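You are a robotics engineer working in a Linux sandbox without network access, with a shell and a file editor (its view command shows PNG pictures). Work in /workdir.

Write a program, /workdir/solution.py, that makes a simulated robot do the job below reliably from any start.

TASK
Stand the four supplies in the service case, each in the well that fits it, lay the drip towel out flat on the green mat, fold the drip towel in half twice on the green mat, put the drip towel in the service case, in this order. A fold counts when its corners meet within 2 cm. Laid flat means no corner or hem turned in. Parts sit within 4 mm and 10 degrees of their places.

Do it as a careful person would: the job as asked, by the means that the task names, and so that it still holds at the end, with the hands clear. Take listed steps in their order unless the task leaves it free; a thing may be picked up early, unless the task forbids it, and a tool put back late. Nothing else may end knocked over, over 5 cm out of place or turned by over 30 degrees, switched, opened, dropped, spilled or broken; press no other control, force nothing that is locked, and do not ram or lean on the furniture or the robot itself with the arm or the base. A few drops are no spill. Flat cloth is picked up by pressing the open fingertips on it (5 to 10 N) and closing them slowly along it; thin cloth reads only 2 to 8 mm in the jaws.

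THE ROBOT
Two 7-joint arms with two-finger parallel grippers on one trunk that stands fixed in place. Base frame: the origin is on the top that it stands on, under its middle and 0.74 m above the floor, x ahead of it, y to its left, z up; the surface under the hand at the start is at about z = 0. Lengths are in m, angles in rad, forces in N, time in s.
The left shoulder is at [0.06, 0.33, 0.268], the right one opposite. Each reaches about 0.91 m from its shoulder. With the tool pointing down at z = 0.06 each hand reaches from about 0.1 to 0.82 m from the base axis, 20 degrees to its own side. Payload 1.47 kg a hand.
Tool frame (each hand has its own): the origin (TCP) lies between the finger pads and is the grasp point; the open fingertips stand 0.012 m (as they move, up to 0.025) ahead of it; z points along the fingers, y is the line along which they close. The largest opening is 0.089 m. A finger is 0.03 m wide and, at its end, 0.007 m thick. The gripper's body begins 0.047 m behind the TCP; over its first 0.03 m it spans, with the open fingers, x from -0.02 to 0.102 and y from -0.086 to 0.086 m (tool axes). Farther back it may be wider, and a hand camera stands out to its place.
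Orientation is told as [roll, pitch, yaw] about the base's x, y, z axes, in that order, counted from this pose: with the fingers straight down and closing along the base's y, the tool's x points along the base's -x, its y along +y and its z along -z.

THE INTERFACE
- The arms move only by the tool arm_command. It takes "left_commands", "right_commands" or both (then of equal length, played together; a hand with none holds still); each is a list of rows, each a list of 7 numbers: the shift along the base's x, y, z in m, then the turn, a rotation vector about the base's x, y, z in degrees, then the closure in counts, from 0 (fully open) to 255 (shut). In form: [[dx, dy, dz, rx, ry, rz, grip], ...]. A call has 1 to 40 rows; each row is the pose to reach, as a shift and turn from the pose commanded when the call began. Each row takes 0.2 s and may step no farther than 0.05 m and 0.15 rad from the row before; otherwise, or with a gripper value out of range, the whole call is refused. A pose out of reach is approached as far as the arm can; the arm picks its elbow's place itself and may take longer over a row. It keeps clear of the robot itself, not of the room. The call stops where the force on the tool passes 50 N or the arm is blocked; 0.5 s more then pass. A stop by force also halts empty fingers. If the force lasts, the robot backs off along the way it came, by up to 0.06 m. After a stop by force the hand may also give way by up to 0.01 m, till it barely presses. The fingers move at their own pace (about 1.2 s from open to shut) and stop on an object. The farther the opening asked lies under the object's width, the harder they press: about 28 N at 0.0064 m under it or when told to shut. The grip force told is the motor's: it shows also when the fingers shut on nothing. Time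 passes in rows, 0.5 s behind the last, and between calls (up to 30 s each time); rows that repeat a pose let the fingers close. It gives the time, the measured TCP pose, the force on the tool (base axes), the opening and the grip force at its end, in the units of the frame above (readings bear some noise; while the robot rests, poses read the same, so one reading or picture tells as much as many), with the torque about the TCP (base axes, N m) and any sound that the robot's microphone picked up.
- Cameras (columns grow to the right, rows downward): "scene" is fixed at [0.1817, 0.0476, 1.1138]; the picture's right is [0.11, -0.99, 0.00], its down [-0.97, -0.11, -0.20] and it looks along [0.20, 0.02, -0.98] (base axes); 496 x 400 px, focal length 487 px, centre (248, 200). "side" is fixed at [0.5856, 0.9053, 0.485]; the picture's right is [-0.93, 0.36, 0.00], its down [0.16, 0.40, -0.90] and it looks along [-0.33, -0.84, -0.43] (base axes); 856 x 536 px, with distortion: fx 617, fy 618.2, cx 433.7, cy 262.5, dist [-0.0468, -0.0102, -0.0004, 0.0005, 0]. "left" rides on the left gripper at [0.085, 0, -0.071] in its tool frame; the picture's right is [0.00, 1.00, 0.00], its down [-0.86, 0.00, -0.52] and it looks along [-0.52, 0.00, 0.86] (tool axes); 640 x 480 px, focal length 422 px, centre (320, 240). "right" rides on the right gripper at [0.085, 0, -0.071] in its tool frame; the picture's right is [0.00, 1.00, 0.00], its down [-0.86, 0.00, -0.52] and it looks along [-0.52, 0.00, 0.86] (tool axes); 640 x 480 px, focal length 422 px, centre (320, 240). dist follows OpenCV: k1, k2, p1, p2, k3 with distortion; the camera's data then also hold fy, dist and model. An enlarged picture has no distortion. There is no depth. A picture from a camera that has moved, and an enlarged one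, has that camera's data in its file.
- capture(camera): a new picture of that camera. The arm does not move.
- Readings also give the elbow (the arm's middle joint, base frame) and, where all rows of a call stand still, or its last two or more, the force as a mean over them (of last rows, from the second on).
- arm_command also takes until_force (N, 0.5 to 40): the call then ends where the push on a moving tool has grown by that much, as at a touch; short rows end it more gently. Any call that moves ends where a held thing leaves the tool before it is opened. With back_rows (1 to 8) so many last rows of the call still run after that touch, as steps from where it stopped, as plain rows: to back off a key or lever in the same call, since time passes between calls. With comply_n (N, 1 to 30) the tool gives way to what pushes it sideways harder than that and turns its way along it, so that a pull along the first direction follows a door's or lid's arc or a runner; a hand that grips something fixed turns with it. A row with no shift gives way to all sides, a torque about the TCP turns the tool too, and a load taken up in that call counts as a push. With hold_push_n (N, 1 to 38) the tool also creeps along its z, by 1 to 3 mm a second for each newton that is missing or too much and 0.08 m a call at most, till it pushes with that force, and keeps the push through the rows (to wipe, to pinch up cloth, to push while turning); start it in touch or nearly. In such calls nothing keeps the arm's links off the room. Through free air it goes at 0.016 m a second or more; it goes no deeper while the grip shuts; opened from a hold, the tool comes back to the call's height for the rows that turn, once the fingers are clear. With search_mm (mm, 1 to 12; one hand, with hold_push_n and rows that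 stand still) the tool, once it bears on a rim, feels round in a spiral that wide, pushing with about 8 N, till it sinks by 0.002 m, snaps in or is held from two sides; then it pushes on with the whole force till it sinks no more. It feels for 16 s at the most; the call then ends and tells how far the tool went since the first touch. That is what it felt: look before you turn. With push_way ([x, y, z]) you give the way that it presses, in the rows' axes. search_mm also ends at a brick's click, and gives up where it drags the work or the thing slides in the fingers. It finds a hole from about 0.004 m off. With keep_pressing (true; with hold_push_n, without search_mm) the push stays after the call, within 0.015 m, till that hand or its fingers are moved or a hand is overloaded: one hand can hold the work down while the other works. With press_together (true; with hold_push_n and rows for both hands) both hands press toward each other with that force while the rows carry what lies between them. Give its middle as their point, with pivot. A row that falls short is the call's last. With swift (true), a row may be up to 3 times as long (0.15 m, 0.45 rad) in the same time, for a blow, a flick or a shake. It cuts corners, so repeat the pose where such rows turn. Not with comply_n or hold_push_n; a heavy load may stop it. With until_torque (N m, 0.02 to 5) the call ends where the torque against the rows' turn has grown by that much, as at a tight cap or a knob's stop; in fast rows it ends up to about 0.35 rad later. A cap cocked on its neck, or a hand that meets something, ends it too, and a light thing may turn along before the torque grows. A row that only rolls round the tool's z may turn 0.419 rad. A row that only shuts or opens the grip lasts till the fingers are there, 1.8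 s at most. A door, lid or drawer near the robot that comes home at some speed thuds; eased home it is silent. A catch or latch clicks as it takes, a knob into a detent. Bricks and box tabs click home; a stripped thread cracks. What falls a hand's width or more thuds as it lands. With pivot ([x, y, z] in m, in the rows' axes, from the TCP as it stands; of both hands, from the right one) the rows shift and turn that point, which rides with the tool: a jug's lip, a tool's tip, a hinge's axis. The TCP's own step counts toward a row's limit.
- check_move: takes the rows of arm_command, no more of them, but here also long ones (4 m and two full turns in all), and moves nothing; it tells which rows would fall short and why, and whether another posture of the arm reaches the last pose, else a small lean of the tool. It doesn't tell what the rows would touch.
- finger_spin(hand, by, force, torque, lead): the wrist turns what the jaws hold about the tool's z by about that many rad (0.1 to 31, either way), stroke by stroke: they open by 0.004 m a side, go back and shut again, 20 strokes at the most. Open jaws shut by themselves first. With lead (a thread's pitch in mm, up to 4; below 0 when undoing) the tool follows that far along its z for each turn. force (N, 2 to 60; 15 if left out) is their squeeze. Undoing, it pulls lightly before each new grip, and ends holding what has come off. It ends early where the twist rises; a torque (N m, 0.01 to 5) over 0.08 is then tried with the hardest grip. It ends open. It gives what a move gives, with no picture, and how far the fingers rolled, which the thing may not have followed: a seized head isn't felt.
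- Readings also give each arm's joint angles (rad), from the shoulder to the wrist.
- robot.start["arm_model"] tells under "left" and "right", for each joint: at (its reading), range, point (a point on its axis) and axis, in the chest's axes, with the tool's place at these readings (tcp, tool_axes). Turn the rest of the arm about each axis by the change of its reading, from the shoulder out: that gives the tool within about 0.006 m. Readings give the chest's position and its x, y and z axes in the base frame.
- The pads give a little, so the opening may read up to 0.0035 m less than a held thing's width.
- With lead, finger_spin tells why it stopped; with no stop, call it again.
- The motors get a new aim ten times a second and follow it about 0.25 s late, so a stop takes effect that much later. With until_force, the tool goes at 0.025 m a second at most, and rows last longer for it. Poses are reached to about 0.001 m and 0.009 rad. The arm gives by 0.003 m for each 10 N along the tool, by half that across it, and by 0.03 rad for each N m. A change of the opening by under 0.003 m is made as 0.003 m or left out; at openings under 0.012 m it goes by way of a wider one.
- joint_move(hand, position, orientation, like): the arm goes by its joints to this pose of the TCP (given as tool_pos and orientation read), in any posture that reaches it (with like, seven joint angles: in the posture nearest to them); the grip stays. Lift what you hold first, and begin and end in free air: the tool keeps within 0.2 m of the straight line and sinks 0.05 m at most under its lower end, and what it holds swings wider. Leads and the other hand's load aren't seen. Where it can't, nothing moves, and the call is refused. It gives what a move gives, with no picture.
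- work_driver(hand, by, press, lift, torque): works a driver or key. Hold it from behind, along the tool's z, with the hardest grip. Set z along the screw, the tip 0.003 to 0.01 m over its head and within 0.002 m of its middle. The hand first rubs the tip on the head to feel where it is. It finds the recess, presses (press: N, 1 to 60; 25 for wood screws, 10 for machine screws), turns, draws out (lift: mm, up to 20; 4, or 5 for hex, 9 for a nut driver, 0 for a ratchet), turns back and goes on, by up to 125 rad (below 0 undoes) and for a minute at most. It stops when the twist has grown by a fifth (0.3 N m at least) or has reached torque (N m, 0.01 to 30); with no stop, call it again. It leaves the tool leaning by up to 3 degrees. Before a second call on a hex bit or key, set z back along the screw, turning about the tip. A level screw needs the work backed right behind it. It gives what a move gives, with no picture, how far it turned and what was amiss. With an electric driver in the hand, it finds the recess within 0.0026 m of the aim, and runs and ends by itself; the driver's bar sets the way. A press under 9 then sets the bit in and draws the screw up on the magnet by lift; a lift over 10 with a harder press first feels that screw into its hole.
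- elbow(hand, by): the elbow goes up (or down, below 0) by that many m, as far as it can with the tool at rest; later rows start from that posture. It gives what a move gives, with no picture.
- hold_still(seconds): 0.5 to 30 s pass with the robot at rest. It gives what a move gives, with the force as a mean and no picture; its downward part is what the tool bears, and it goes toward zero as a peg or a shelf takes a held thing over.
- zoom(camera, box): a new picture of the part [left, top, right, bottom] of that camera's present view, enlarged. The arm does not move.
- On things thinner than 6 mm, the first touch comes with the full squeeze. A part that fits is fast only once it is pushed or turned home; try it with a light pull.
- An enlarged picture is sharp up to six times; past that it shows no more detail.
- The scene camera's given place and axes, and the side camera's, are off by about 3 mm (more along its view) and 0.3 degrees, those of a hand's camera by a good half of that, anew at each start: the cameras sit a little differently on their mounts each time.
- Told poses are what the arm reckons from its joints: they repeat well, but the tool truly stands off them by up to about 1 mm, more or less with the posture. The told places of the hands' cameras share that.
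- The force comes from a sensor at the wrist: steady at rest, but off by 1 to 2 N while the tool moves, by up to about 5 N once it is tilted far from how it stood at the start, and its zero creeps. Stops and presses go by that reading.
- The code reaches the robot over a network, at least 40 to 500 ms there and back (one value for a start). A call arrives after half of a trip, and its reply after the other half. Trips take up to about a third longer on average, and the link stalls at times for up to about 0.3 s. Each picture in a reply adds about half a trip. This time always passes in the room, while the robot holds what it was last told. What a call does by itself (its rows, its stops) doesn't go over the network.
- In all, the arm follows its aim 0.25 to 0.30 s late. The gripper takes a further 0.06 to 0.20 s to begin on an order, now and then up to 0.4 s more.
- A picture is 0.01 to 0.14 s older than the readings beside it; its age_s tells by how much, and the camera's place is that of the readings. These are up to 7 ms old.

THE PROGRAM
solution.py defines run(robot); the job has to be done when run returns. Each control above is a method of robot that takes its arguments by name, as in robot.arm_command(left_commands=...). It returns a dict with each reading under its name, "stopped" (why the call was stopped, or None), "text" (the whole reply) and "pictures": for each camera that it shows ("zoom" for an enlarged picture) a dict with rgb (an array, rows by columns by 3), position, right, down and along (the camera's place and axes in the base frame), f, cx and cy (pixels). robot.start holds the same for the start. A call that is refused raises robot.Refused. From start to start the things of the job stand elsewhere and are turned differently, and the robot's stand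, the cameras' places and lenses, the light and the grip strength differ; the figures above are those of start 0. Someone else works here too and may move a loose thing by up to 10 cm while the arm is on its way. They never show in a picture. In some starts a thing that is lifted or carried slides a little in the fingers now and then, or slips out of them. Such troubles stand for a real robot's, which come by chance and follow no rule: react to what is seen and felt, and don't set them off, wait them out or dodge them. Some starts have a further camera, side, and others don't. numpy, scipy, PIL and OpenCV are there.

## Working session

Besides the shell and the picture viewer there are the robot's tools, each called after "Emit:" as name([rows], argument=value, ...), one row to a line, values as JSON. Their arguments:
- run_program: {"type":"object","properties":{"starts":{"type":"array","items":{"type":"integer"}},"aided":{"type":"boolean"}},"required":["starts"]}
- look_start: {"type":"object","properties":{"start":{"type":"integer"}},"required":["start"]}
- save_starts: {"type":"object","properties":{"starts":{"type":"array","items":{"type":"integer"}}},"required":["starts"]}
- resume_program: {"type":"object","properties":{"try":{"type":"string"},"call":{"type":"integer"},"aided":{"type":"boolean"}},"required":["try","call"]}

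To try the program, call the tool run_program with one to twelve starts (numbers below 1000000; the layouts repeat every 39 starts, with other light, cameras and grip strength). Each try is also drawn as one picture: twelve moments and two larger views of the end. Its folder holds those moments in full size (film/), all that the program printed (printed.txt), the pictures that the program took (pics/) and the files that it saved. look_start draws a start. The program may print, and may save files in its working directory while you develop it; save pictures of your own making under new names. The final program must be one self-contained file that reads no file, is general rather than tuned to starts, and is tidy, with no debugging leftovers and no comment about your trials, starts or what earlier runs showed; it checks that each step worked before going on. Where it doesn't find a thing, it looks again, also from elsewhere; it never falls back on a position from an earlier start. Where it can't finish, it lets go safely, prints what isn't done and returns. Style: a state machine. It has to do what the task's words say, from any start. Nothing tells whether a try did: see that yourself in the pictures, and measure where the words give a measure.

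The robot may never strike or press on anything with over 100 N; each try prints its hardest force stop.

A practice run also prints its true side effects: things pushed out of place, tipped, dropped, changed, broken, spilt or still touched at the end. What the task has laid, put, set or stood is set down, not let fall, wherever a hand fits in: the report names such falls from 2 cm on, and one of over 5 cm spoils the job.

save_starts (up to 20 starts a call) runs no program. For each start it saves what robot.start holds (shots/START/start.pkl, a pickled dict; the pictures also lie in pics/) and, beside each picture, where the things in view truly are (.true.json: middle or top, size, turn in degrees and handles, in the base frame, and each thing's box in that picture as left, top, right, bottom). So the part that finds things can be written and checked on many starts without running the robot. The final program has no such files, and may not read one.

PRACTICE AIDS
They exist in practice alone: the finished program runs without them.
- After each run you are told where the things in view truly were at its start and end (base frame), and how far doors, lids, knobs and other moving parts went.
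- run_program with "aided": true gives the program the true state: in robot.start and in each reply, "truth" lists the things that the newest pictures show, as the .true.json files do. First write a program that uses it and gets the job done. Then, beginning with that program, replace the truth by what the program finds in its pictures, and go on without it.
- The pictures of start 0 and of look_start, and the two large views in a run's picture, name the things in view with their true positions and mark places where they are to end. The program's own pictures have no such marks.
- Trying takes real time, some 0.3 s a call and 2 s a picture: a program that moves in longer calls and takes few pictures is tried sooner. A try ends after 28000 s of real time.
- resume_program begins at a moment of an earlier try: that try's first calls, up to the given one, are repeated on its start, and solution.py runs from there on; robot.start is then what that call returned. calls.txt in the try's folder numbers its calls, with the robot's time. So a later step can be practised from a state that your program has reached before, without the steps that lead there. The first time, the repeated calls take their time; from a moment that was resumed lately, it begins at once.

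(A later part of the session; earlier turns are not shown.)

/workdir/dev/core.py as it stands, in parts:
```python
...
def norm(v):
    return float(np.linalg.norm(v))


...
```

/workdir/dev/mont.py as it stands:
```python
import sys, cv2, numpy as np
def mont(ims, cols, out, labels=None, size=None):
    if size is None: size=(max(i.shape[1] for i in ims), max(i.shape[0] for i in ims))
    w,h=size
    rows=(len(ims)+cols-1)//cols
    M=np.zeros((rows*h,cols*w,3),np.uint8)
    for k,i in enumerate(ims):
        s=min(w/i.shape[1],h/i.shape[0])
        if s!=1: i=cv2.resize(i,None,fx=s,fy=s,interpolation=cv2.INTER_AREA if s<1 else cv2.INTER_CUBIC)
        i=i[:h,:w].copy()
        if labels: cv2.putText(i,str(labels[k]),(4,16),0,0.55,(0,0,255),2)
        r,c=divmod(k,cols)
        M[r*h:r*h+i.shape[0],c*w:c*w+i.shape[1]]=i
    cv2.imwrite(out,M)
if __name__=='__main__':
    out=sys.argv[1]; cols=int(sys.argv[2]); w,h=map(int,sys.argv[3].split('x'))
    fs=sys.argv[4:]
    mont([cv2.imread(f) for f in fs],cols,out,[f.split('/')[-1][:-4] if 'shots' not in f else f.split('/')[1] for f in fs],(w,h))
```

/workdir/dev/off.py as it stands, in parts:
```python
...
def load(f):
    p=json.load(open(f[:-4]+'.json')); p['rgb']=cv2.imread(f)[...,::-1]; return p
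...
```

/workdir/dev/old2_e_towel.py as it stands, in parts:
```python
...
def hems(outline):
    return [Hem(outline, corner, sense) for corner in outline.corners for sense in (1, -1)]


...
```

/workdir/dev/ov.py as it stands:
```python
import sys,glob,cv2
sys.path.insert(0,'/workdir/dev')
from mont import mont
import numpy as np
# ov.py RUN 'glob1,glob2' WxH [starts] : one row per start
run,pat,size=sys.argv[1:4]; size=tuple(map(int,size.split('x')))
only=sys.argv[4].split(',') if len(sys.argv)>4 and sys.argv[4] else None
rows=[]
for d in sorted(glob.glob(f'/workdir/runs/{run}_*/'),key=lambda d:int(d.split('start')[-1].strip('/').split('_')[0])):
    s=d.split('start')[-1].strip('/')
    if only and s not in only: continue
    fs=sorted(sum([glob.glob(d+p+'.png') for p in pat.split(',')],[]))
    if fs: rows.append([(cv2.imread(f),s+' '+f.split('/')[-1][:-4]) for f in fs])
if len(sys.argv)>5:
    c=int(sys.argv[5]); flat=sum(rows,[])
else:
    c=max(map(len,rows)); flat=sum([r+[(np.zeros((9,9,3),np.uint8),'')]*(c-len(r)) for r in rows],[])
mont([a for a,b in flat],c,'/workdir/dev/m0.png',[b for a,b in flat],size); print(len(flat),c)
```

Emit:
run_program(starts=[0,1,2,3,4,5,6,13,16,20,26,36], aided=true)

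```text
start 0: the program ran to its end; ended at 301 s after 115 calls; force stops 0; side effects: none; picture: runs/023_start0/film.png
truly, at the start (base frame, m): service case middle [0.318, 0.353, 0.015], turned -75.0 degrees; inhibitor bottle middle [0.541, 0.398, 0.04], turned 104.0 degrees; dye dropper middle [0.529, 0.448, 0.036], turned 104.0 degrees; test strip tub middle [0.568, 0.288, 0.032], turned 104.0 degrees; power bridge middle [0.555, 0.343, 0.024], turned 154.0 degrees; drip towel middle [0.413, -0.248, 0.019], its own corners [[0.484, -0.247, 0.001], [0.403, -0.164, 0.001], [0.355, -0.176, 0.001], [0.382, -0.396, 0.002]], 29% lying open; green mat top [0.37, 0.015, 0.0], turned -90.0 degrees; service case top [0.342, 0.359, 0.004], turned -75.0 degrees; brown supply tray middle [0.548, 0.371, 0.005], turned 104.0 degrees; fan nut middle [0.488, 0.52, 0.012], turned -90.0 degrees; fan nut middle [0.446, 0.52, 0.012], turned -90.0 degrees; fan nut middle [0.404, 0.52, 0.012], turned -90.0 degrees; fan nut middle [0.362, 0.52, 0.012], turned -90.0 degrees; finger guard middle [0.51, 0.645, 0.008], turned 95.0 degrees; fan hub middle [0.298, 0.52, 0.014], turned 90.0 degrees; radiator fan middle [0.345, 0.635, 0.013], turned 94.0 degrees
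truly, at the end (base frame, m): service case middle [0.318, 0.353, 0.015], turned -75.0 degrees; inhibitor bottle middle [0.541, 0.398, 0.04], turned 104.0 degrees; dye dropper middle [0.529, 0.448, 0.036], turned 104.0 degrees; test strip tub middle [0.568, 0.288, 0.032], turned 104.0 degrees; power bridge middle [0.555, 0.343, 0.024], turned 154.0 degrees; drip towel middle [0.339, 0.019, 0.005], its own corners [[0.508, -0.048, 0.005], [0.353, 0.196, 0.001], [0.352, 0.103, 0.009], [0.313, -0.06, 0.005]], 64% lying open; green mat top [0.37, 0.015, 0.0], turned -90.0 degrees; service case top [0.342, 0.359, 0.004], turned -75.0 degrees; brown supply tray middle [0.548, 0.371, 0.005], turned 104.0 degrees

start 1: the program ran to its end; ended at 311 s after 116 calls; force stops 0; side effects: none; picture: runs/023_start1/film.png
truly, at the start (base frame, m): service case middle [0.297, 0.148, 0.015], turned 117.0 degrees; inhibitor bottle middle [0.552, 0.167, 0.04], turned 99.0 degrees; dye dropper middle [0.545, 0.218, 0.036], turned 99.0 degrees; test strip tub middle [0.569, 0.055, 0.032], turned 99.0 degrees; power bridge middle [0.561, 0.112, 0.024], turned 149.0 degrees; drip towel middle [0.468, -0.461, 0.019], its own corners [[0.523, -0.518, 0.003], [0.503, -0.407, 0.001], [0.443, -0.357, 0.003], [0.333, -0.539, 0.001]], 28% lying open; green mat top [0.37, -0.185, 0.0], turned -90.0 degrees; service case top [0.275, 0.137, 0.004], turned 117.0 degrees; brown supply tray middle [0.557, 0.139, 0.005], turned 99.0 degrees; fan nut middle [0.362, 0.32, 0.012], turned -90.0 degrees; fan nut middle [0.404, 0.32, 0.012], turned -90.0 degrees; fan nut middle [0.446, 0.32, 0.012], turned -90.0 degrees; fan hub middle [0.298, 0.32, 0.014], turned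 90.0 degrees; fan nut middle [0.488, 0.32, 0.012], turned -90.0 degrees
truly, at the end (base frame, m): service case middle [0.297, 0.148, 0.015], turned 117.0 degrees; inhibitor bottle middle [0.552, 0.167, 0.04], turned 99.0 degrees; dye dropper middle [0.545, 0.218, 0.036], turned 99.0 degrees; test strip tub middle [0.569, 0.055, 0.032], turned 99.0 degrees; power bridge middle [0.561, 0.112, 0.024], turned 149.0 degrees; drip towel middle [0.412, -0.469, 0.009], its own corners [[0.572, -0.513, 0.003], [0.354, -0.296, 0.005], [0.465, -0.35, 0.007], [0.432, -0.534, 0.004]], 44% lying open; green mat top [0.37, -0.185, 0.0], turned -90.0 degrees; service case top [0.275, 0.137, 0.004], turned 117.0 degrees

start 2: the program ran to its end; ended at 340 s after 134 calls; force stops 0; side effects: none; picture: runs/023_start2/film.png
truly, at the start (base frame, m): service case middle [0.29, 0.319, 0.015], turned 76.0 degrees; inhibitor bottle middle [0.55, 0.309, 0.04], turned 96.0 degrees; dye dropper middle [0.544, 0.361, 0.036], turned 96.0 degrees; test strip tub middle [0.561, 0.197, 0.032], turned 96.0 degrees; power bridge middle [0.555, 0.253, 0.024], turned 146.0 degrees; drip towel middle [0.427, -0.332, 0.018], its own corners [[0.493, -0.332, 0.001], [0.421, -0.263, 0.001], [0.376, -0.252, 0.001], [0.389, -0.46, 0.002]], 27% lying open; green mat top [0.37, -0.035, 0.0], turned -90.0 degrees; service case top [0.266, 0.325, 0.004], turned 76.0 degrees; brown supply tray middle [0.552, 0.281, 0.005], turned 96.0 degrees; fan nut middle [0.446, 0.47, 0.012], turned -90.0 degrees; fan nut middle [0.404, 0.47, 0.012], turned -90.0 degrees; fan nut middle [0.488, 0.47, 0.012], turned -90.0 degrees; fan nut middle [0.362, 0.47, 0.012], turned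 -90.0 degrees; fan hub middle [0.298, 0.47, 0.014], turned 90.0 degrees; radiator fan middle [0.345, 0.585, 0.013], turned 94.0 degrees; finger guard middle [0.51, 0.595, 0.008], turned 95.0 degrees
truly, at the end (base frame, m): service case middle [0.29, 0.319, 0.015], turned 76.0 degrees; inhibitor bottle middle [0.55, 0.309, 0.04], turned 96.0 degrees; dye dropper middle [0.544, 0.361, 0.036], turned 96.0 degrees; test strip tub middle [0.561, 0.197, 0.032], turned 96.0 degrees; power bridge middle [0.555, 0.253, 0.024], turned 146.0 degrees; drip towel middle [0.435, -0.352, 0.01], its own corners [[0.427, -0.323, 0.006], [0.487, -0.199, 0.001], [0.379, -0.303, 0.031], [0.48, -0.291, 0.021]], 31% lying open; green mat top [0.37, -0.035, 0.0], turned -90.0 degrees; service case top [0.266, 0.325, 0.004], turned 76.0 degrees

start 3: the program ran to its end; ended at 324 s after 123 calls; force stops 0; side effects: none; picture: runs/023_start3/film.png
truly, at the start (base frame, m): service case middle [0.355, 0.29, 0.015], turned 90.0 degrees; inhibitor bottle middle [0.544, 0.329, 0.04], turned 87.0 degrees; dye dropper middle [0.548, 0.38, 0.036], turned 87.0 degrees; test strip tub middle [0.538, 0.216, 0.032], turned 87.0 degrees; power bridge middle [0.541, 0.273, 0.024], turned 137.0 degrees; drip towel middle [0.438, -0.34, 0.019], its own corners [[0.513, -0.349, 0.001], [0.444, -0.267, 0.001], [0.37, -0.248, 0.001], [0.362, -0.46, 0.001]], 28% lying open; green mat top [0.37, -0.035, 0.0], turned -90.0 degrees; service case top [0.331, 0.29, 0.004], turned 90.0 degrees; brown supply tray middle [0.543, 0.301, 0.005], turned 87.0 degrees; fan nut middle [0.446, 0.47, 0.012], turned -90.0 degrees; fan nut middle [0.488, 0.47, 0.012], turned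 -90.0 degrees; fan nut middle [0.404, 0.47, 0.012], turned -90.0 degrees; fan nut middle [0.362, 0.47, 0.012], turned -90.0 degrees; fan hub middle [0.298, 0.47, 0.014], turned 90.0 degrees; radiator fan middle [0.345, 0.585, 0.013], turned 94.0 degrees; finger guard middle [0.51, 0.595, 0.008], turned 95.0 degrees
truly, at the end (base frame, m): service case middle [0.355, 0.29, 0.015], turned 90.0 degrees; inhibitor bottle middle [0.544, 0.329, 0.04], turned 87.0 degrees; dye dropper middle [0.548, 0.38, 0.036], turned 87.0 degrees; test strip tub middle [0.538, 0.216, 0.032], turned 87.0 degrees; power bridge middle [0.541, 0.273, 0.024], turned 137.0 degrees; drip towel middle [0.538, -0.058, 0.008], its own corners [[0.537, 0.135, 0.009], [0.557, 0.045, 0.011], [0.56, -0.251, 0.004], [0.497, -0.023, 0.001]], 36% lying open; green mat top [0.37, -0.035, 0.0], turned -90.0 degrees; service case top [0.331, 0.29, 0.004], turned 90.0 degrees

start 4: the program ran to its end; ended at 393 s after 129 calls; force stops 0; side effects: none; picture: runs/023_start4/film.png
truly, at the start (base frame, m): service case middle [0.332, 0.338, 0.015], turned -152.0 degrees; inhibitor bottle middle [0.541, 0.366, 0.04], turned 95.0 degrees; dye dropper middle [0.536, 0.418, 0.036], turned 95.0 degrees; test strip tub middle [0.55, 0.253, 0.032], turned 95.0 degrees; power bridge middle [0.546, 0.31, 0.024], turned 145.0 degrees; drip towel middle [0.405, -0.298, 0.02], its own corners [[0.458, -0.345, 0.001], [0.438, -0.245, 0.001], [0.395, -0.196, 0.001], [0.272, -0.372, 0.001]], 27% lying open; green mat top [0.37, 0.015, 0.0], turned -90.0 degrees; service case top [0.343, 0.316, 0.004], turned -152.0 degrees; brown supply tray middle [0.543, 0.338, 0.005], turned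 95.0 degrees; fan nut middle [0.404, 0.52, 0.012], turned -90.0 degrees; fan nut middle [0.446, 0.52, 0.012], turned -90.0 degrees; fan nut middle [0.362, 0.52, 0.012], turned -90.0 degrees; fan nut middle [0.488, 0.52, 0.012], turned -90.0 degrees; fan hub middle [0.298, 0.52, 0.014], turned 90.0 degrees; radiator fan middle [0.345, 0.635, 0.013], turned 94.0 degrees
truly, at the end (base frame, m): service case middle [0.332, 0.338, 0.015], turned -152.0 degrees; inhibitor bottle middle [0.541, 0.366, 0.04], turned 95.0 degrees; dye dropper middle [0.536, 0.418, 0.036], turned 95.0 degrees; test strip tub middle [0.55, 0.253, 0.032], turned 95.0 degrees; power bridge middle [0.546, 0.31, 0.024], turned 145.0 degrees; drip towel middle [0.445, -0.066, 0.009], its own corners [[0.29, 0.081, 0.001], [0.419, -0.187, 0.001], [0.612, -0.132, 0.001], [0.589, -0.017, 0.001]], 56% lying open; green mat top [0.37, 0.015, 0.0], turned -90.0 degrees; service case top [0.343, 0.316, 0.004], turned -152.0 degrees

start 5: the program ran to its end; ended at 390 s after 145 calls; force stops 0; side effects: none; picture: runs/023_start5/film.png
truly, at the start (base frame, m): service case middle [0.355, 0.39, 0.015], turned 90.0 degrees; inhibitor bottle middle [0.565, 0.437, 0.04], turned 92.0 degrees; dye dropper middle [0.563, 0.489, 0.036], turned 92.0 degrees; test strip tub middle [0.569, 0.324, 0.032], turned 92.0 degrees; power bridge middle [0.567, 0.381, 0.024], turned 142.0 degrees; drip towel middle [0.423, -0.249, 0.018], its own corners [[0.495, -0.252, 0.001], [0.419, -0.181, 0.001], [0.374, -0.168, 0.001], [0.338, -0.386, 0.001]], 30% lying open; green mat top [0.37, 0.065, 0.0], turned -90.0 degrees; service case top [0.331, 0.39, 0.004], turned 90.0 degrees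; brown supply tray middle [0.566, 0.409, 0.005], turned 92.0 degrees; fan nut middle [0.362, 0.57, 0.012], turned -90.0 degrees; fan nut middle [0.404, 0.57, 0.012], turned -90.0 degrees; fan hub middle [0.298, 0.57, 0.014], turned 90.0 degrees; fan nut middle [0.446, 0.57, 0.012], turned -90.0 degrees; fan nut middle [0.488, 0.57, 0.012], turned -90.0 degrees
truly, at the end (base frame, m): service case middle [0.355, 0.39, 0.015], turned 90.0 degrees; inhibitor bottle middle [0.565, 0.437, 0.04], turned 92.0 degrees; dye dropper middle [0.563, 0.489, 0.036], turned 92.0 degrees; test strip tub middle [0.569, 0.324, 0.032], turned 92.0 degrees; power bridge middle [0.567, 0.381, 0.024], turned 142.0 degrees; drip towel middle [0.309, 0.372, 0.018], its own corners [[0.215, 0.263, 0.01], [0.397, 0.338, 0.005], [0.428, 0.319, 0.011], [0.254, 0.28, 0.067]], 33% lying open; green mat top [0.37, 0.065, 0.0], turned -90.0 degrees; service case top [0.331, 0.39, 0.004], turned 90.0 degrees; fan nut middle [0.404, 0.57, 0.012], turned -90.0 degrees; fan nut middle [0.362, 0.57, 0.012], turned -90.0 degrees; fan nut middle [0.446, 0.57, 0.012], turned -90.0 degrees; brown supply tray middle [0.566, 0.409, 0.005], turned 92.0 degrees; fan hub middle [0.298, 0.57, 0.014], turned 90.0 degrees; fan nut middle [0.488, 0.57, 0.012], turned -90.0 degrees; radiator fan middle [0.345, 0.685, 0.013], turned 94.0 degrees; drain valve middle [0.31, -0.64, 0.024], turned -90.0 degrees

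start 6: the program ran to its end; ended at 251 s after 98 calls; force stops 0; side effects: none; picture: runs/023_start6/film.png
truly, at the start (base frame, m): service case middle [0.331, 0.337, 0.015], turned 78.0 degrees; inhibitor bottle middle [0.548, 0.366, 0.04], turned 80.0 degrees; dye dropper middle [0.557, 0.417, 0.036], turned 80.0 degrees; test strip tub middle [0.529, 0.254, 0.032], turned 80.0 degrees; power bridge middle [0.539, 0.31, 0.024], turned 130.0 degrees; drip towel middle [0.398, -0.267, 0.02], its own corners [[0.468, -0.282, 0.001], [0.403, -0.196, 0.001], [0.37, -0.17, 0.001], [0.31, -0.383, 0.004]], 28% lying open; green mat top [0.37, 0.015, 0.0], turned -90.0 degrees; service case top [0.307, 0.342, 0.004], turned 78.0 degrees; brown supply tray middle [0.543, 0.338, 0.005], turned 80.0 degrees; fan nut middle [0.404, 0.52, 0.012], turned -90.0 degrees; fan nut middle [0.362, 0.52, 0.012], turned -90.0 degrees; fan nut middle [0.446, 0.52, 0.012], turned -90.0 degrees; fan hub middle [0.298, 0.52, 0.014], turned 90.0 degrees; fan nut middle [0.488, 0.52, 0.012], turned -90.0 degrees
truly, at the end (base frame, m): service case middle [0.331, 0.337, 0.015], turned 78.0 degrees; inhibitor bottle middle [0.548, 0.366, 0.04], turned 80.0 degrees; dye dropper middle [0.557, 0.417, 0.036], turned 80.0 degrees; test strip tub middle [0.529, 0.254, 0.032], turned 80.0 degrees; power bridge middle [0.539, 0.31, 0.024], turned 130.0 degrees; drip towel middle [0.295, 0.341, 0.01], its own corners [[0.324, 0.256, 0.005], [0.351, 0.243, 0.005], [0.354, 0.241, 0.015], [0.344, 0.266, 0.01]], 27% lying open; green mat top [0.37, 0.015, 0.0], turned -90.0 degrees; service case top [0.307, 0.342, 0.004], turned 78.0 degrees; fan nut middle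 [0.362, 0.52, 0.012], turned -90.0 degrees; fan nut middle [0.404, 0.52, 0.012], turned -90.0 degrees; fan hub middle [0.298, 0.52, 0.014], turned 90.0 degrees; brown supply tray middle [0.543, 0.338, 0.005], turned 80.0 degrees; fan nut middle [0.446, 0.52, 0.012], turned -90.0 degrees; fan nut middle [0.488, 0.52, 0.012], turned -90.0 degrees; radiator fan middle [0.345, 0.635, 0.013], turned 94.0 degrees; drain valve middle [0.31, -0.69, 0.024], turned -90.0 degrees

start 13: the program ran to its end; ended at 293 s after 114 calls; force stops 0; side effects: none; picture: runs/023_start13/film.png
truly, at the start (base frame, m): service case middle [0.306, 0.233, 0.015], turned -42.0 degrees; inhibitor bottle middle [0.517, 0.286, 0.04], turned 92.0 degrees; dye dropper middle [0.515, 0.338, 0.036], turned 92.0 degrees; test strip tub middle [0.522, 0.173, 0.032], turned 92.0 degrees; power bridge middle [0.52, 0.23, 0.024], turned 142.0 degrees; drip towel middle [0.485, -0.406, 0.02], its own corners [[0.554, -0.45, 0.001], [0.522, -0.35, 0.001], [0.476, -0.311, 0.001], [0.343, -0.461, 0.001]], 24% lying open; green mat top [0.37, -0.085, 0.0], turned -90.0 degrees; service case top [0.322, 0.251, 0.004], turned -42.0 degrees; brown supply tray middle [0.518, 0.258, 0.005], turned 92.0 degrees; fan nut middle [0.362, 0.42, 0.012], turned -90.0 degrees; fan nut middle [0.404, 0.42, 0.012], turned -90.0 degrees
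truly, at the end (base frame, m): service case middle [0.306, 0.233, 0.015], turned -42.0 degrees; inhibitor bottle middle [0.517, 0.286, 0.04], turned 92.0 degrees; dye dropper middle [0.515, 0.338, 0.036], turned 92.0 degrees; test strip tub middle [0.522, 0.173, 0.032], turned 92.0 degrees; power bridge middle [0.52, 0.23, 0.024], turned 142.0 degrees; drip towel middle [0.453, -0.356, 0.012], its own corners [[0.452, -0.202, 0.001], [0.445, -0.236, 0.002], [0.317, -0.427, 0.006], [0.373, -0.376, 0.014]], 33% lying open; green mat top [0.37, -0.085, 0.0], turned -90.0 degrees; service case top [0.322, 0.251, 0.004], turned -42.0 degrees

start 16: the program ran to its end; ended at 286 s after 113 calls; force stops 0; side effects: none; picture: runs/023_start16/film.png
truly, at the start (base frame, m): service case middle [0.355, 0.24, 0.015], turned 90.0 degrees; inhibitor bottle middle [0.527, 0.298, 0.04], turned 90.0 degrees; dye dropper middle [0.527, 0.35, 0.036], turned 90.0 degrees; test strip tub middle [0.528, 0.185, 0.032], turned 90.0 degrees; power bridge middle [0.528, 0.242, 0.024], turned 140.0 degrees; drip towel middle [0.427, -0.384, 0.018], its own corners [[0.483, -0.433, 0.003], [0.479, -0.313, 0.001], [0.444, -0.293, 0.001], [0.278, -0.435, 0.001]], 27% lying open; green mat top [0.37, -0.085, 0.0], turned -90.0 degrees; service case top [0.331, 0.24, 0.004], turned 90.0 degrees; brown supply tray middle [0.528, 0.27, 0.005], turned 90.0 degrees; fan nut middle [0.446, 0.42, 0.012], turned -90.0 degrees; fan nut middle [0.488, 0.42, 0.012], turned -90.0 degrees; fan nut middle [0.404, 0.42, 0.012], turned -90.0 degrees; fan nut middle [0.362, 0.42, 0.012], turned -90.0 degrees; fan hub middle [0.298, 0.42, 0.014], turned 90.0 degrees;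 radiator fan middle [0.345, 0.535, 0.013], turned 94.0 degrees; finger guard middle [0.51, 0.545, 0.008], turned 95.0 degrees
truly, at the end (base frame, m): service case middle [0.355, 0.24, 0.015], turned 90.0 degrees; inhibitor bottle middle [0.527, 0.298, 0.04], turned 90.0 degrees; dye dropper middle [0.527, 0.35, 0.036], turned 90.0 degrees; test strip tub middle [0.528, 0.185, 0.032], turned 90.0 degrees; power bridge middle [0.528, 0.242, 0.024], turned 140.0 degrees; drip towel middle [0.318, 0.25, 0.009], its own corners [[0.246, 0.183, 0.009], [0.231, 0.186, 0.015], [0.231, 0.182, 0.005], [0.248, 0.188, 0.005]], 26% lying open; green mat top [0.37, -0.085, 0.0], turned -90.0 degrees; service case top [0.331, 0.24, 0.004], turned 90.0 degrees; brown supply tray middle [0.528, 0.27, 0.005], turned 90.0 degrees; fan nut middle [0.404, 0.42, 0.012], turned -90.0 degrees; fan nut middle [0.362, 0.42, 0.012], turned -90.0 degrees; fan nut middle [0.446, 0.42, 0.012], turned -90.0 degrees; fan hub middle [0.298, 0.42, 0.014], turned 90.0 degrees; fan nut middle [0.488, 0.42, 0.012], turned -90.0 degrees; radiator fan middle [0.345, 0.535, 0.013], turned 94.0 degrees; finger guard middle [0.51, 0.545, 0.008], turned 95.0 degrees

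start 20: the program ran to its end; ended at 334 s after 133 calls; force stops 0; side effects: none; picture: runs/023_start20/film.png
truly, at the start (base frame, m): service case middle [0.305, 0.39, 0.015], turned 90.0 degrees; inhibitor bottle middle [0.515, 0.445, 0.04], turned 94.0 degrees; dye dropper middle [0.511, 0.496, 0.036], turned 94.0 degrees; test strip tub middle [0.523, 0.332, 0.032], turned 94.0 degrees; power bridge middle [0.519, 0.389, 0.024], turned 144.0 degrees; drip towel middle [0.386, -0.212, 0.02], its own corners [[0.445, -0.252, 0.001], [0.422, -0.15, 0.001], [0.391, -0.121, 0.001], [0.248, -0.287, 0.001]], 28% lying open; green mat top [0.32, 0.065, 0.0], turned -90.0 degrees; service case top [0.281, 0.39, 0.004], turned 90.0 degrees; brown supply tray middle [0.517, 0.417, 0.005], turned 94.0 degrees; fan nut middle [0.438, 0.57, 0.012], turned -90.0 degrees; fan nut middle [0.396, 0.57, 0.012], turned -90.0 degrees; fan nut middle [0.354, 0.57, 0.012], turned -90.0 degrees; fan nut middle [0.312, 0.57, 0.012], turned -90.0 degrees; finger guard middle [0.46, 0.695, 0.008], turned 95.0 degrees; fan hub middle [0.248, 0.57, 0.014], turned 90.0 degrees; radiator fan middle [0.295, 0.685, 0.013], turned 94.0 degrees
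truly, at the end (base frame, m): service case middle [0.305, 0.39, 0.015], turned 90.0 degrees; inhibitor bottle middle [0.515, 0.445, 0.04], turned 94.0 degrees; dye dropper middle [0.511, 0.496, 0.036], turned 94.0 degrees; test strip tub middle [0.523, 0.332, 0.032], turned 94.0 degrees; power bridge middle [0.519, 0.389, 0.024], turned 144.0 degrees; drip towel middle [0.42, 0.188, 0.014], its own corners [[0.378, 0.153, 0.018], [0.385, 0.265, 0.006], [0.311, 0.177, 0.002], [0.425, 0.128, 0.029]], 22% lying open; green mat top [0.32, 0.065, 0.0], turned -90.0 degrees; service case top [0.281, 0.39, 0.004], turned 90.0 degrees

start 26: the program ran to its end; ended at 321 s after 115 calls; force stops 0; side effects: none; picture: runs/023_start26/film.png
truly, at the start (base frame, m): service case middle [0.266, 0.156, 0.015], turned 101.0 degrees; inhibitor bottle middle [0.507, 0.196, 0.04], turned 90.0 degrees; dye dropper middle [0.507, 0.248, 0.036], turned 90.0 degrees; test strip tub middle [0.507, 0.083, 0.032], turned 90.0 degrees; power bridge middle [0.507, 0.14, 0.024], turned 140.0 degrees; drip towel middle [0.431, -0.493, 0.019], its own corners [[0.491, -0.537, 0.001], [0.455, -0.426, 0.001], [0.402, -0.398, 0.001], [0.347, -0.609, 0.002]], 27% lying open; green mat top [0.37, -0.185, 0.0], turned -90.0 degrees; service case top [0.242, 0.151, 0.004], turned 101.0 degrees; brown supply tray middle [0.507, 0.168, 0.005], turned 90.0 degrees; fan nut middle [0.362, 0.32, 0.012], turned -90.0 degrees; fan nut middle [0.404, 0.32, 0.012], turned -90.0 degrees; fan nut middle [0.446, 0.32, 0.012], turned -90.0 degrees; fan hub middle [0.298, 0.32, 0.014], turned 90.0 degrees; fan nut middle [0.488, 0.32, 0.012], turned -90.0 degrees; radiator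 fan middle [0.345, 0.435, 0.013], turned 94.0 degrees
truly, at the end (base frame, m): service case middle [0.266, 0.156, 0.015], turned 101.0 degrees; inhibitor bottle middle [0.507, 0.196, 0.04], turned 90.0 degrees; dye dropper middle [0.507, 0.248, 0.036], turned 90.0 degrees; test strip tub middle [0.507, 0.083, 0.032], turned 90.0 degrees; power bridge middle [0.507, 0.14, 0.024], turned 140.0 degrees; drip towel middle [0.41, -0.384, 0.009], its own corners [[0.373, -0.541, 0.023], [0.347, -0.323, 0.018], [0.372, -0.209, 0.006], [0.478, -0.34, 0.003]], 41% lying open; green mat top [0.37, -0.185, 0.0], turned -90.0 degrees; service case top [0.242, 0.151, 0.004], turned 101.0 degrees

start 36: the program ran to its end; ended at 341 s after 120 calls; force stops 0; side effects: none; picture: runs/023_start36/film.png
truly, at the start (base frame, m): service case middle [0.319, 0.396, 0.015], turned 84.0 degrees; inhibitor bottle middle [0.534, 0.413, 0.04], turned 106.0 degrees; dye dropper middle [0.519, 0.463, 0.036], turned 106.0 degrees; test strip tub middle [0.565, 0.305, 0.032], turned 106.0 degrees; power bridge middle [0.549, 0.359, 0.024], turned 156.0 degrees; drip towel middle [0.389, -0.239, 0.019], its own corners [[0.458, -0.285, 0.001], [0.424, -0.178, 0.001], [0.374, -0.142, 0.001], [0.241, -0.301, 0.001]], 28% lying open; green mat top [0.37, 0.065, 0.0], turned -90.0 degrees; service case top [0.295, 0.399, 0.004], turned 84.0 degrees; brown supply tray middle [0.541, 0.386, 0.005], turned 106.0 degrees; fan nut middle [0.404, 0.57, 0.012], turned -90.0 degrees; fan nut middle [0.362, 0.57, 0.012], turned -90.0 degrees; fan nut middle [0.446, 0.57, 0.012], turned -90.0 degrees; fan nut middle [0.488, 0.57, 0.012], turned -90.0 degrees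; fan hub middle [0.298, 0.57, 0.014], turned 90.0 degrees; radiator fan middle [0.345, 0.685, 0.013], turned 94.0 degrees
truly, at the end (base frame, m): service case middle [0.319, 0.396, 0.015], turned 84.0 degrees; inhibitor bottle middle [0.534, 0.413, 0.04], turned 106.0 degrees; dye dropper middle [0.519, 0.463, 0.036], turned 106.0 degrees; test strip tub middle [0.565, 0.305, 0.032], turned 106.0 degrees; power bridge middle [0.549, 0.359, 0.024], turned 156.0 degrees; drip towel middle [0.406, -0.213, 0.011], its own corners [[0.373, -0.254, 0.001], [0.492, -0.126, 0.001], [0.447, -0.055, 0.001], [0.408, -0.171, 0.001]], 29% lying open; green mat top [0.37, 0.065, 0.0], turned -90.0 degrees; service case top [0.295, 0.399, 0.004], turned 84.0 degrees
```

```bash
cd /workdir; for d in runs/023_*; do echo -n "$(basename $d): "; grep -E "^(towel[0-9]|act|SETBACK|fold|stowed|Trace)" $d/log.txt | sed -E 's/^(towel[0-9]|fold[12]|stowed) ([0-9.]+).*/\2/; s/^act ([a-z0-9]+).*/\1/; s/SETBACK (.{12}).*/!\1/' | tr '\n' ' '; echo; done; python3 dev/ov.py 023 'o0[1-8]*' 240x180 0,1,2,3,4,5
```

```text
023_start0: 0.29 draw none !no hem trail 0.27 draw none !no hem trail 0.27 draw none !no hem trail 0.34 draw none !no hem trail 0.44 spread 0.66 draw !the towel is 0.65 draw !the towel is 0.64 end 
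023_start1: 0.28 draw none !no hem trail 0.62 draw none !no hem trail 0.39 draw none !no hem trail 0.44 draw none !no hem trail 0.4 draw none !no hem trail 0.32 draw none !no hem trail 0.43 draw none !no hem trail 0.44 end 
023_start13: 0.24 draw none !no hem trail 0.37 spread 0.79 draw none !no hem trail 0.36 draw none !no hem trail 0.37 draw none !no hem trail 0.23 draw none !no hem trail 0.31 draw none !no hem trail 0.33 end 
023_start16: 0.27 draw open 0.66 spread 0.95 draw !the towel is 0.96 spread 0.96 fold 0.53 fold2 0.26 stow 0.26 
023_start2: 0.27 draw none !no hem trail 0.45 draw none !no hem trail 0.48 draw none !no hem trail 0.41 draw open 0.53 draw open 0.48 draw open 0.31 draw none !no hem trail 0.31 end 
023_start20: 0.28 draw none !no hem trail 0.47 draw none !no hem trail 0.35 draw open 0.28 draw open 0.5 spread 0.67 draw !the towel is 0.37 draw open 0.22 end 
023_start26: 0.27 draw none !no hem trail 0.41 draw !the towel is 0.18 draw none !no hem trail 0.35 draw none !no hem trail 0.42 draw none !no hem trail 0.4 draw none !no hem trail 0.33 draw none !no hem trail 0.41 end 
023_start3: 0.28 draw none !no hem trail 0.33 spread 0.63 spread 0.68 spread 0.7 draw none !no hem trail 0.43 draw none !no hem trail 0.37 draw open 0.36 end 
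023_start36: 0.28 draw none !no hem trail 0.4 draw none !no hem trail 0.36 draw open 0.38 draw none !no hem trail 0.55 spread 0.57 draw !the towel is 0.22 draw none !no hem trail 0.29 end 
023_start4: 0.27 draw open 0.48 spread 0.84 draw open 0.42 spread 0.78 draw open 0.74 spread 0.93 draw !the towel is 0.56 end 
023_start5: 0.3 draw none !no hem trail 0.35 draw none !no hem trail 0.34 spread 0.66 spread 0.68 draw open 0.77 spread 0.96 fold 0.5 fold2 0.37 stow 0.33 
023_start6: 0.28 draw none !no hem trail 0.47 draw open 0.46 spread 0.97 fold 0.53 fold2 0.27 stow 0.27 
48 8
```

View /workdir/dev/m0.png

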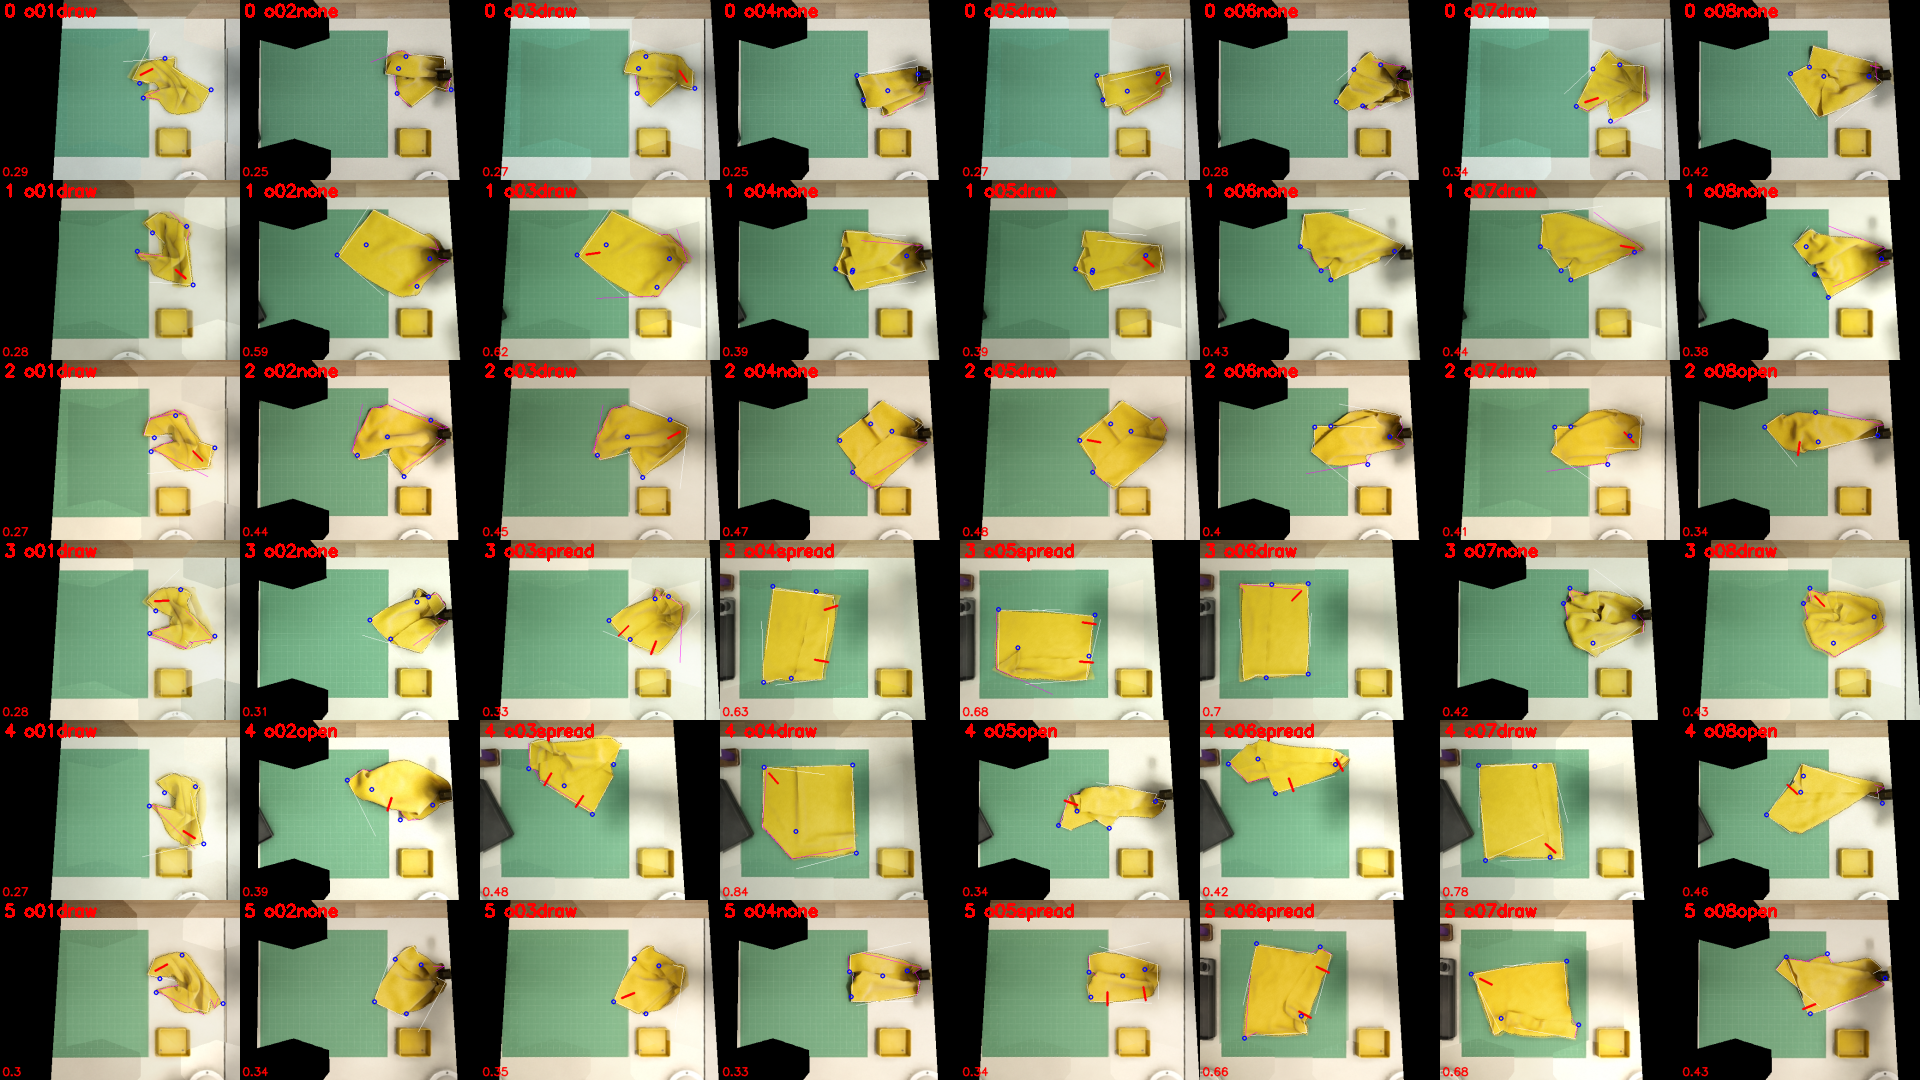

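```bash
cd /workdir; cat > dev/an1.py <<'E'
import re,glob,json,sys,numpy as np
for d in sorted(glob.glob(f'/workdir/runs/{sys.argv[1]}_*/')):
    L=open(d+'log.txt').read().split('\n'); out=[]
    for i,l in enumerate(L):
        if l.startswith('towel'): C=np.array(json.loads(l[l.index('[['):]))/1000
        if l.startswith('act draw'):
            p=np.array(json.loads(l[9:]))[0]; ds=np.sort(np.linalg.norm(C-p,axis=1))
            w=None;far=None;g=None
            for m in L[i+1:]:
                if m.startswith(('towel','act')): break
                if 'hold_push' in m: w=float(re.search(r'w=([0-9.]+)',m).group(1)); g=float(re.search(r'g=([0-9.]+)',m).group(1))
                x=re.search(r'(x\d+_watch_l)',m)
                if x and far is None and w is not None:
                    j=json.load(open(d+x.group(1)+'.json')); t=[t for t in j['truth'] if t['name']=='drip towel']
                    if t: far=np.sort(np.linalg.norm(np.array(t[0]['own_corners'])[:,:2]-j['read']['right_tool_pos'][:2],axis=1))
            out.append(f"d={ds[0]:.3f},{ds[1]:.3f} w={w} far={None if far is None else np.round(far,2)}")
    print(d.split('/')[-2]); print('\n'.join('   '+o for o in out))
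E
python3 dev/an1.py 023
```

```text
023_start0
   d=0.043,0.075 w=0.0059 far=[0.06 0.12 0.13 0.15]
   d=0.054,0.138 w=0.0071 far=[0.   0.11 0.2  0.2 ]
   d=0.017,0.116 w=0.0047 far=[0.07 0.15 0.15 0.22]
   d=0.054,0.092 w=0.0031 far=[0.03 0.18 0.23 0.29]
   d=0.055,0.171 w=0.0 far=[0.28 0.3  0.43 0.52]
   d=0.057,0.155 w=0.0009 far=[0.27 0.29 0.42 0.52]
023_start1
   d=0.053,0.156 w=0.0044 far=[0.03 0.12 0.23 0.33]
   d=0.051,0.052 w=0.0028 far=[0.04 0.22 0.22 0.27]
   d=0.024,0.184 w=0.0028 far=[0.02 0.23 0.25 0.32]
   d=0.029,0.214 w=0.0036 far=[0.02 0.21 0.22 0.23]
   d=0.010,0.098 w=0.0028 far=[0.03 0.17 0.17 0.23]
   d=0.052,0.079 w=0.0032 far=[0.04 0.07 0.12 0.27]
   d=0.038,0.117 w=0.0084 far=[0.02 0.14 0.21 0.27]
023_start13
   d=0.048,0.154 w=0.0053 far=[0.06 0.12 0.18 0.29]
   d=0.053,0.236 w=0.0023 far=[0.04 0.1  0.16 0.19]
   d=0.034,0.083 w=0.0069 far=[0.05 0.18 0.19 0.19]
   d=0.031,0.162 w=0.0076 far=[0.02 0.08 0.14 0.23]
   d=0.047,0.115 w=0.0039 far=[0.08 0.15 0.16 0.24]
   d=0.054,0.077 w=0.0037 far=[0.09 0.11 0.22 0.25]
023_start16
   d=0.053,0.165 w=0.01 far=[0.07 0.14 0.27 0.36]
   d=0.052,0.266 w=0.0009 far=[0.21 0.25 0.49 0.49]
023_start2
   d=0.062,0.149 w=0.0031 far=[0.05 0.17 0.17 0.27]
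   d=0.052,0.152 w=0.0031 far=[0.09 0.16 0.25 0.26]
   d=0.047,0.078 w=0.0024 far=[0.03 0.14 0.22 0.27]
   d=0.006,0.112 w=0.0019 far=[0.   0.2  0.22 0.37]
   d=0.053,0.107 w=0.0031 far=[0.03 0.23 0.25 0.33]
   d=0.053,0.053 w=0.0019 far=[0.05 0.09 0.18 0.32]
   d=0.059,0.081 w=0.0043 far=[0.08 0.11 0.12 0.21]
023_start20
   d=0.055,0.161 w=0.0072 far=[0.06 0.21 0.24 0.26]
   d=0.037,0.186 w=0.0029 far=[0.08 0.17 0.23 0.25]
   d=0.066,0.070 w=0.0019 far=[0.1  0.17 0.23 0.31]
   d=0.036,0.054 w=0.0091 far=[0.04 0.16 0.27 0.31]
   d=0.052,0.103 w=0.0012 far=[0.1  0.27 0.27 0.4 ]
   d=0.053,0.119 w=0.0012 far=[0.15 0.3  0.31 0.44]
023_start26
   d=0.050,0.070 w=0.0027 far=[0.05 0.15 0.25 0.3 ]
   d=0.068,0.140 w=0.0015 far=[0.23 0.24 0.3  0.36]
   d=0.040,0.102 w=0.0057 far=[0.07 0.15 0.18 0.23]
   d=0.040,0.051 w=0.0019 far=[0.04 0.18 0.22 0.25]
   d=0.007,0.086 w=0.003 far=[0.09 0.15 0.24 0.25]
   d=0.093,0.104 w=0.0034 far=[0.11 0.14 0.17 0.27]
   d=0.052,0.053 w=0.0023 far=[0.06 0.22 0.25 0.35]
023_start3
   d=0.038,0.072 w=0.0044 far=[0.07 0.08 0.17 0.22]
   d=0.056,0.089 w=0.0024 far=[0.01 0.17 0.24 0.24]
   d=0.053,0.053 w=0.0032 far=[0.03 0.19 0.22 0.28]
   d=0.013,0.169 w=0.006 far=[0.02 0.25 0.28 0.36]
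023_start36
   d=0.036,0.085 w=0.0036 far=[0.08 0.12 0.24 0.25]
   d=0.052,0.093 w=0.0036 far=[0.08 0.15 0.23 0.27]
   d=0.069,0.120 w=0.0014 far=[0.07 0.09 0.25 0.28]
   d=0.020,0.052 w=0.0029 far=[0.02 0.17 0.25 0.3 ]
   d=0.054,0.111 w=0.0014 far=[0.33 0.35 0.42 0.43]
   d=0.039,0.146 w=0.0029 far=[0.08 0.13 0.19 0.25]
023_start4
   d=0.056,0.157 w=0.0029 far=[0.04 0.15 0.22 0.3 ]
   d=0.047,0.187 w=0.0029 far=[0.02 0.19 0.27 0.34]
   d=0.030,0.215 w=0.0029 far=[0.03 0.25 0.25 0.37]
   d=0.052,0.276 w=0.0021 far=[0.13 0.29 0.36 0.41]
023_start5
   d=0.036,0.078 w=0.0044 far=[0.06 0.15 0.16 0.23]
   d=0.051,0.083 w=0.002 far=[0.04 0.12 0.22 0.23]
   d=0.054,0.130 w=0.0027 far=[0.02 0.18 0.25 0.31]
023_start6
   d=0.055,0.143 w=0.0028 far=[0.05 0.12 0.21 0.23]
   d=0.055,0.118 w=0.0028 far=[0.03 0.19 0.2  0.3 ]
```

View /workdir/runs/023_start2/film.png

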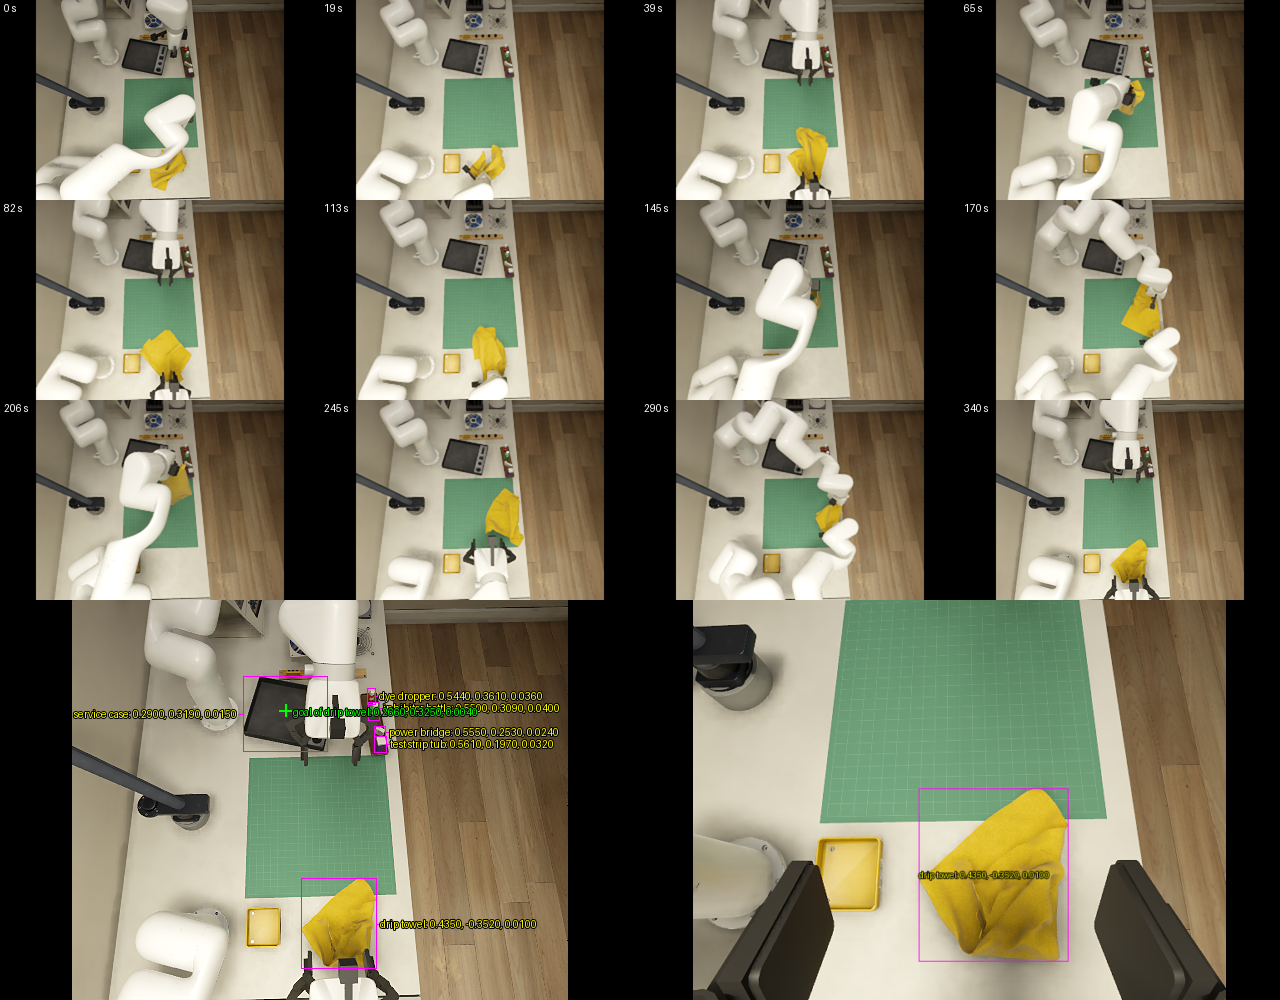

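```bash
cd /workdir
grep -n "x0" runs/023_start3/log.txt | head -30; python3 - <<'E'
import cv2,numpy as np
d='/workdir/runs/023_start3/'
import glob
fs=sorted(glob.glob(d+'x*.png'))
ims=[cv2.imread(f) for f in (fs[0],fs[1],fs[5],fs[6])]
cv2.imwrite('/workdir/dev/m0.png',np.vstack([np.hstack(ims[:2]),np.hstack(ims[2:])]))
E
```

```text
5:  #3 x001_watch_l
6:  #4 x002_watch_r
22:  #13 x003_watch_l
32:  #19 x004_watch_l
33:  #20 x005_watch_r
56:  #34 x006_watch_l
57:  #35 x007_watch_r
83:  #50 x008_watch_l
84:  #51 x009_watch_r
110:  #67 x010_watch_l
111:  #68 x011_watch_r
130:  #77 x012_watch_l
140:  #83 x013_watch_l
141:  #84 x014_watch_r
157:  #93 x015_watch_l
167:  #99 x016_watch_l
168:  #100 x017_watch_r
184:  #109 x018_watch_l
204:  #122 x019_watch_l
205:  #123 x020_watch_r
```

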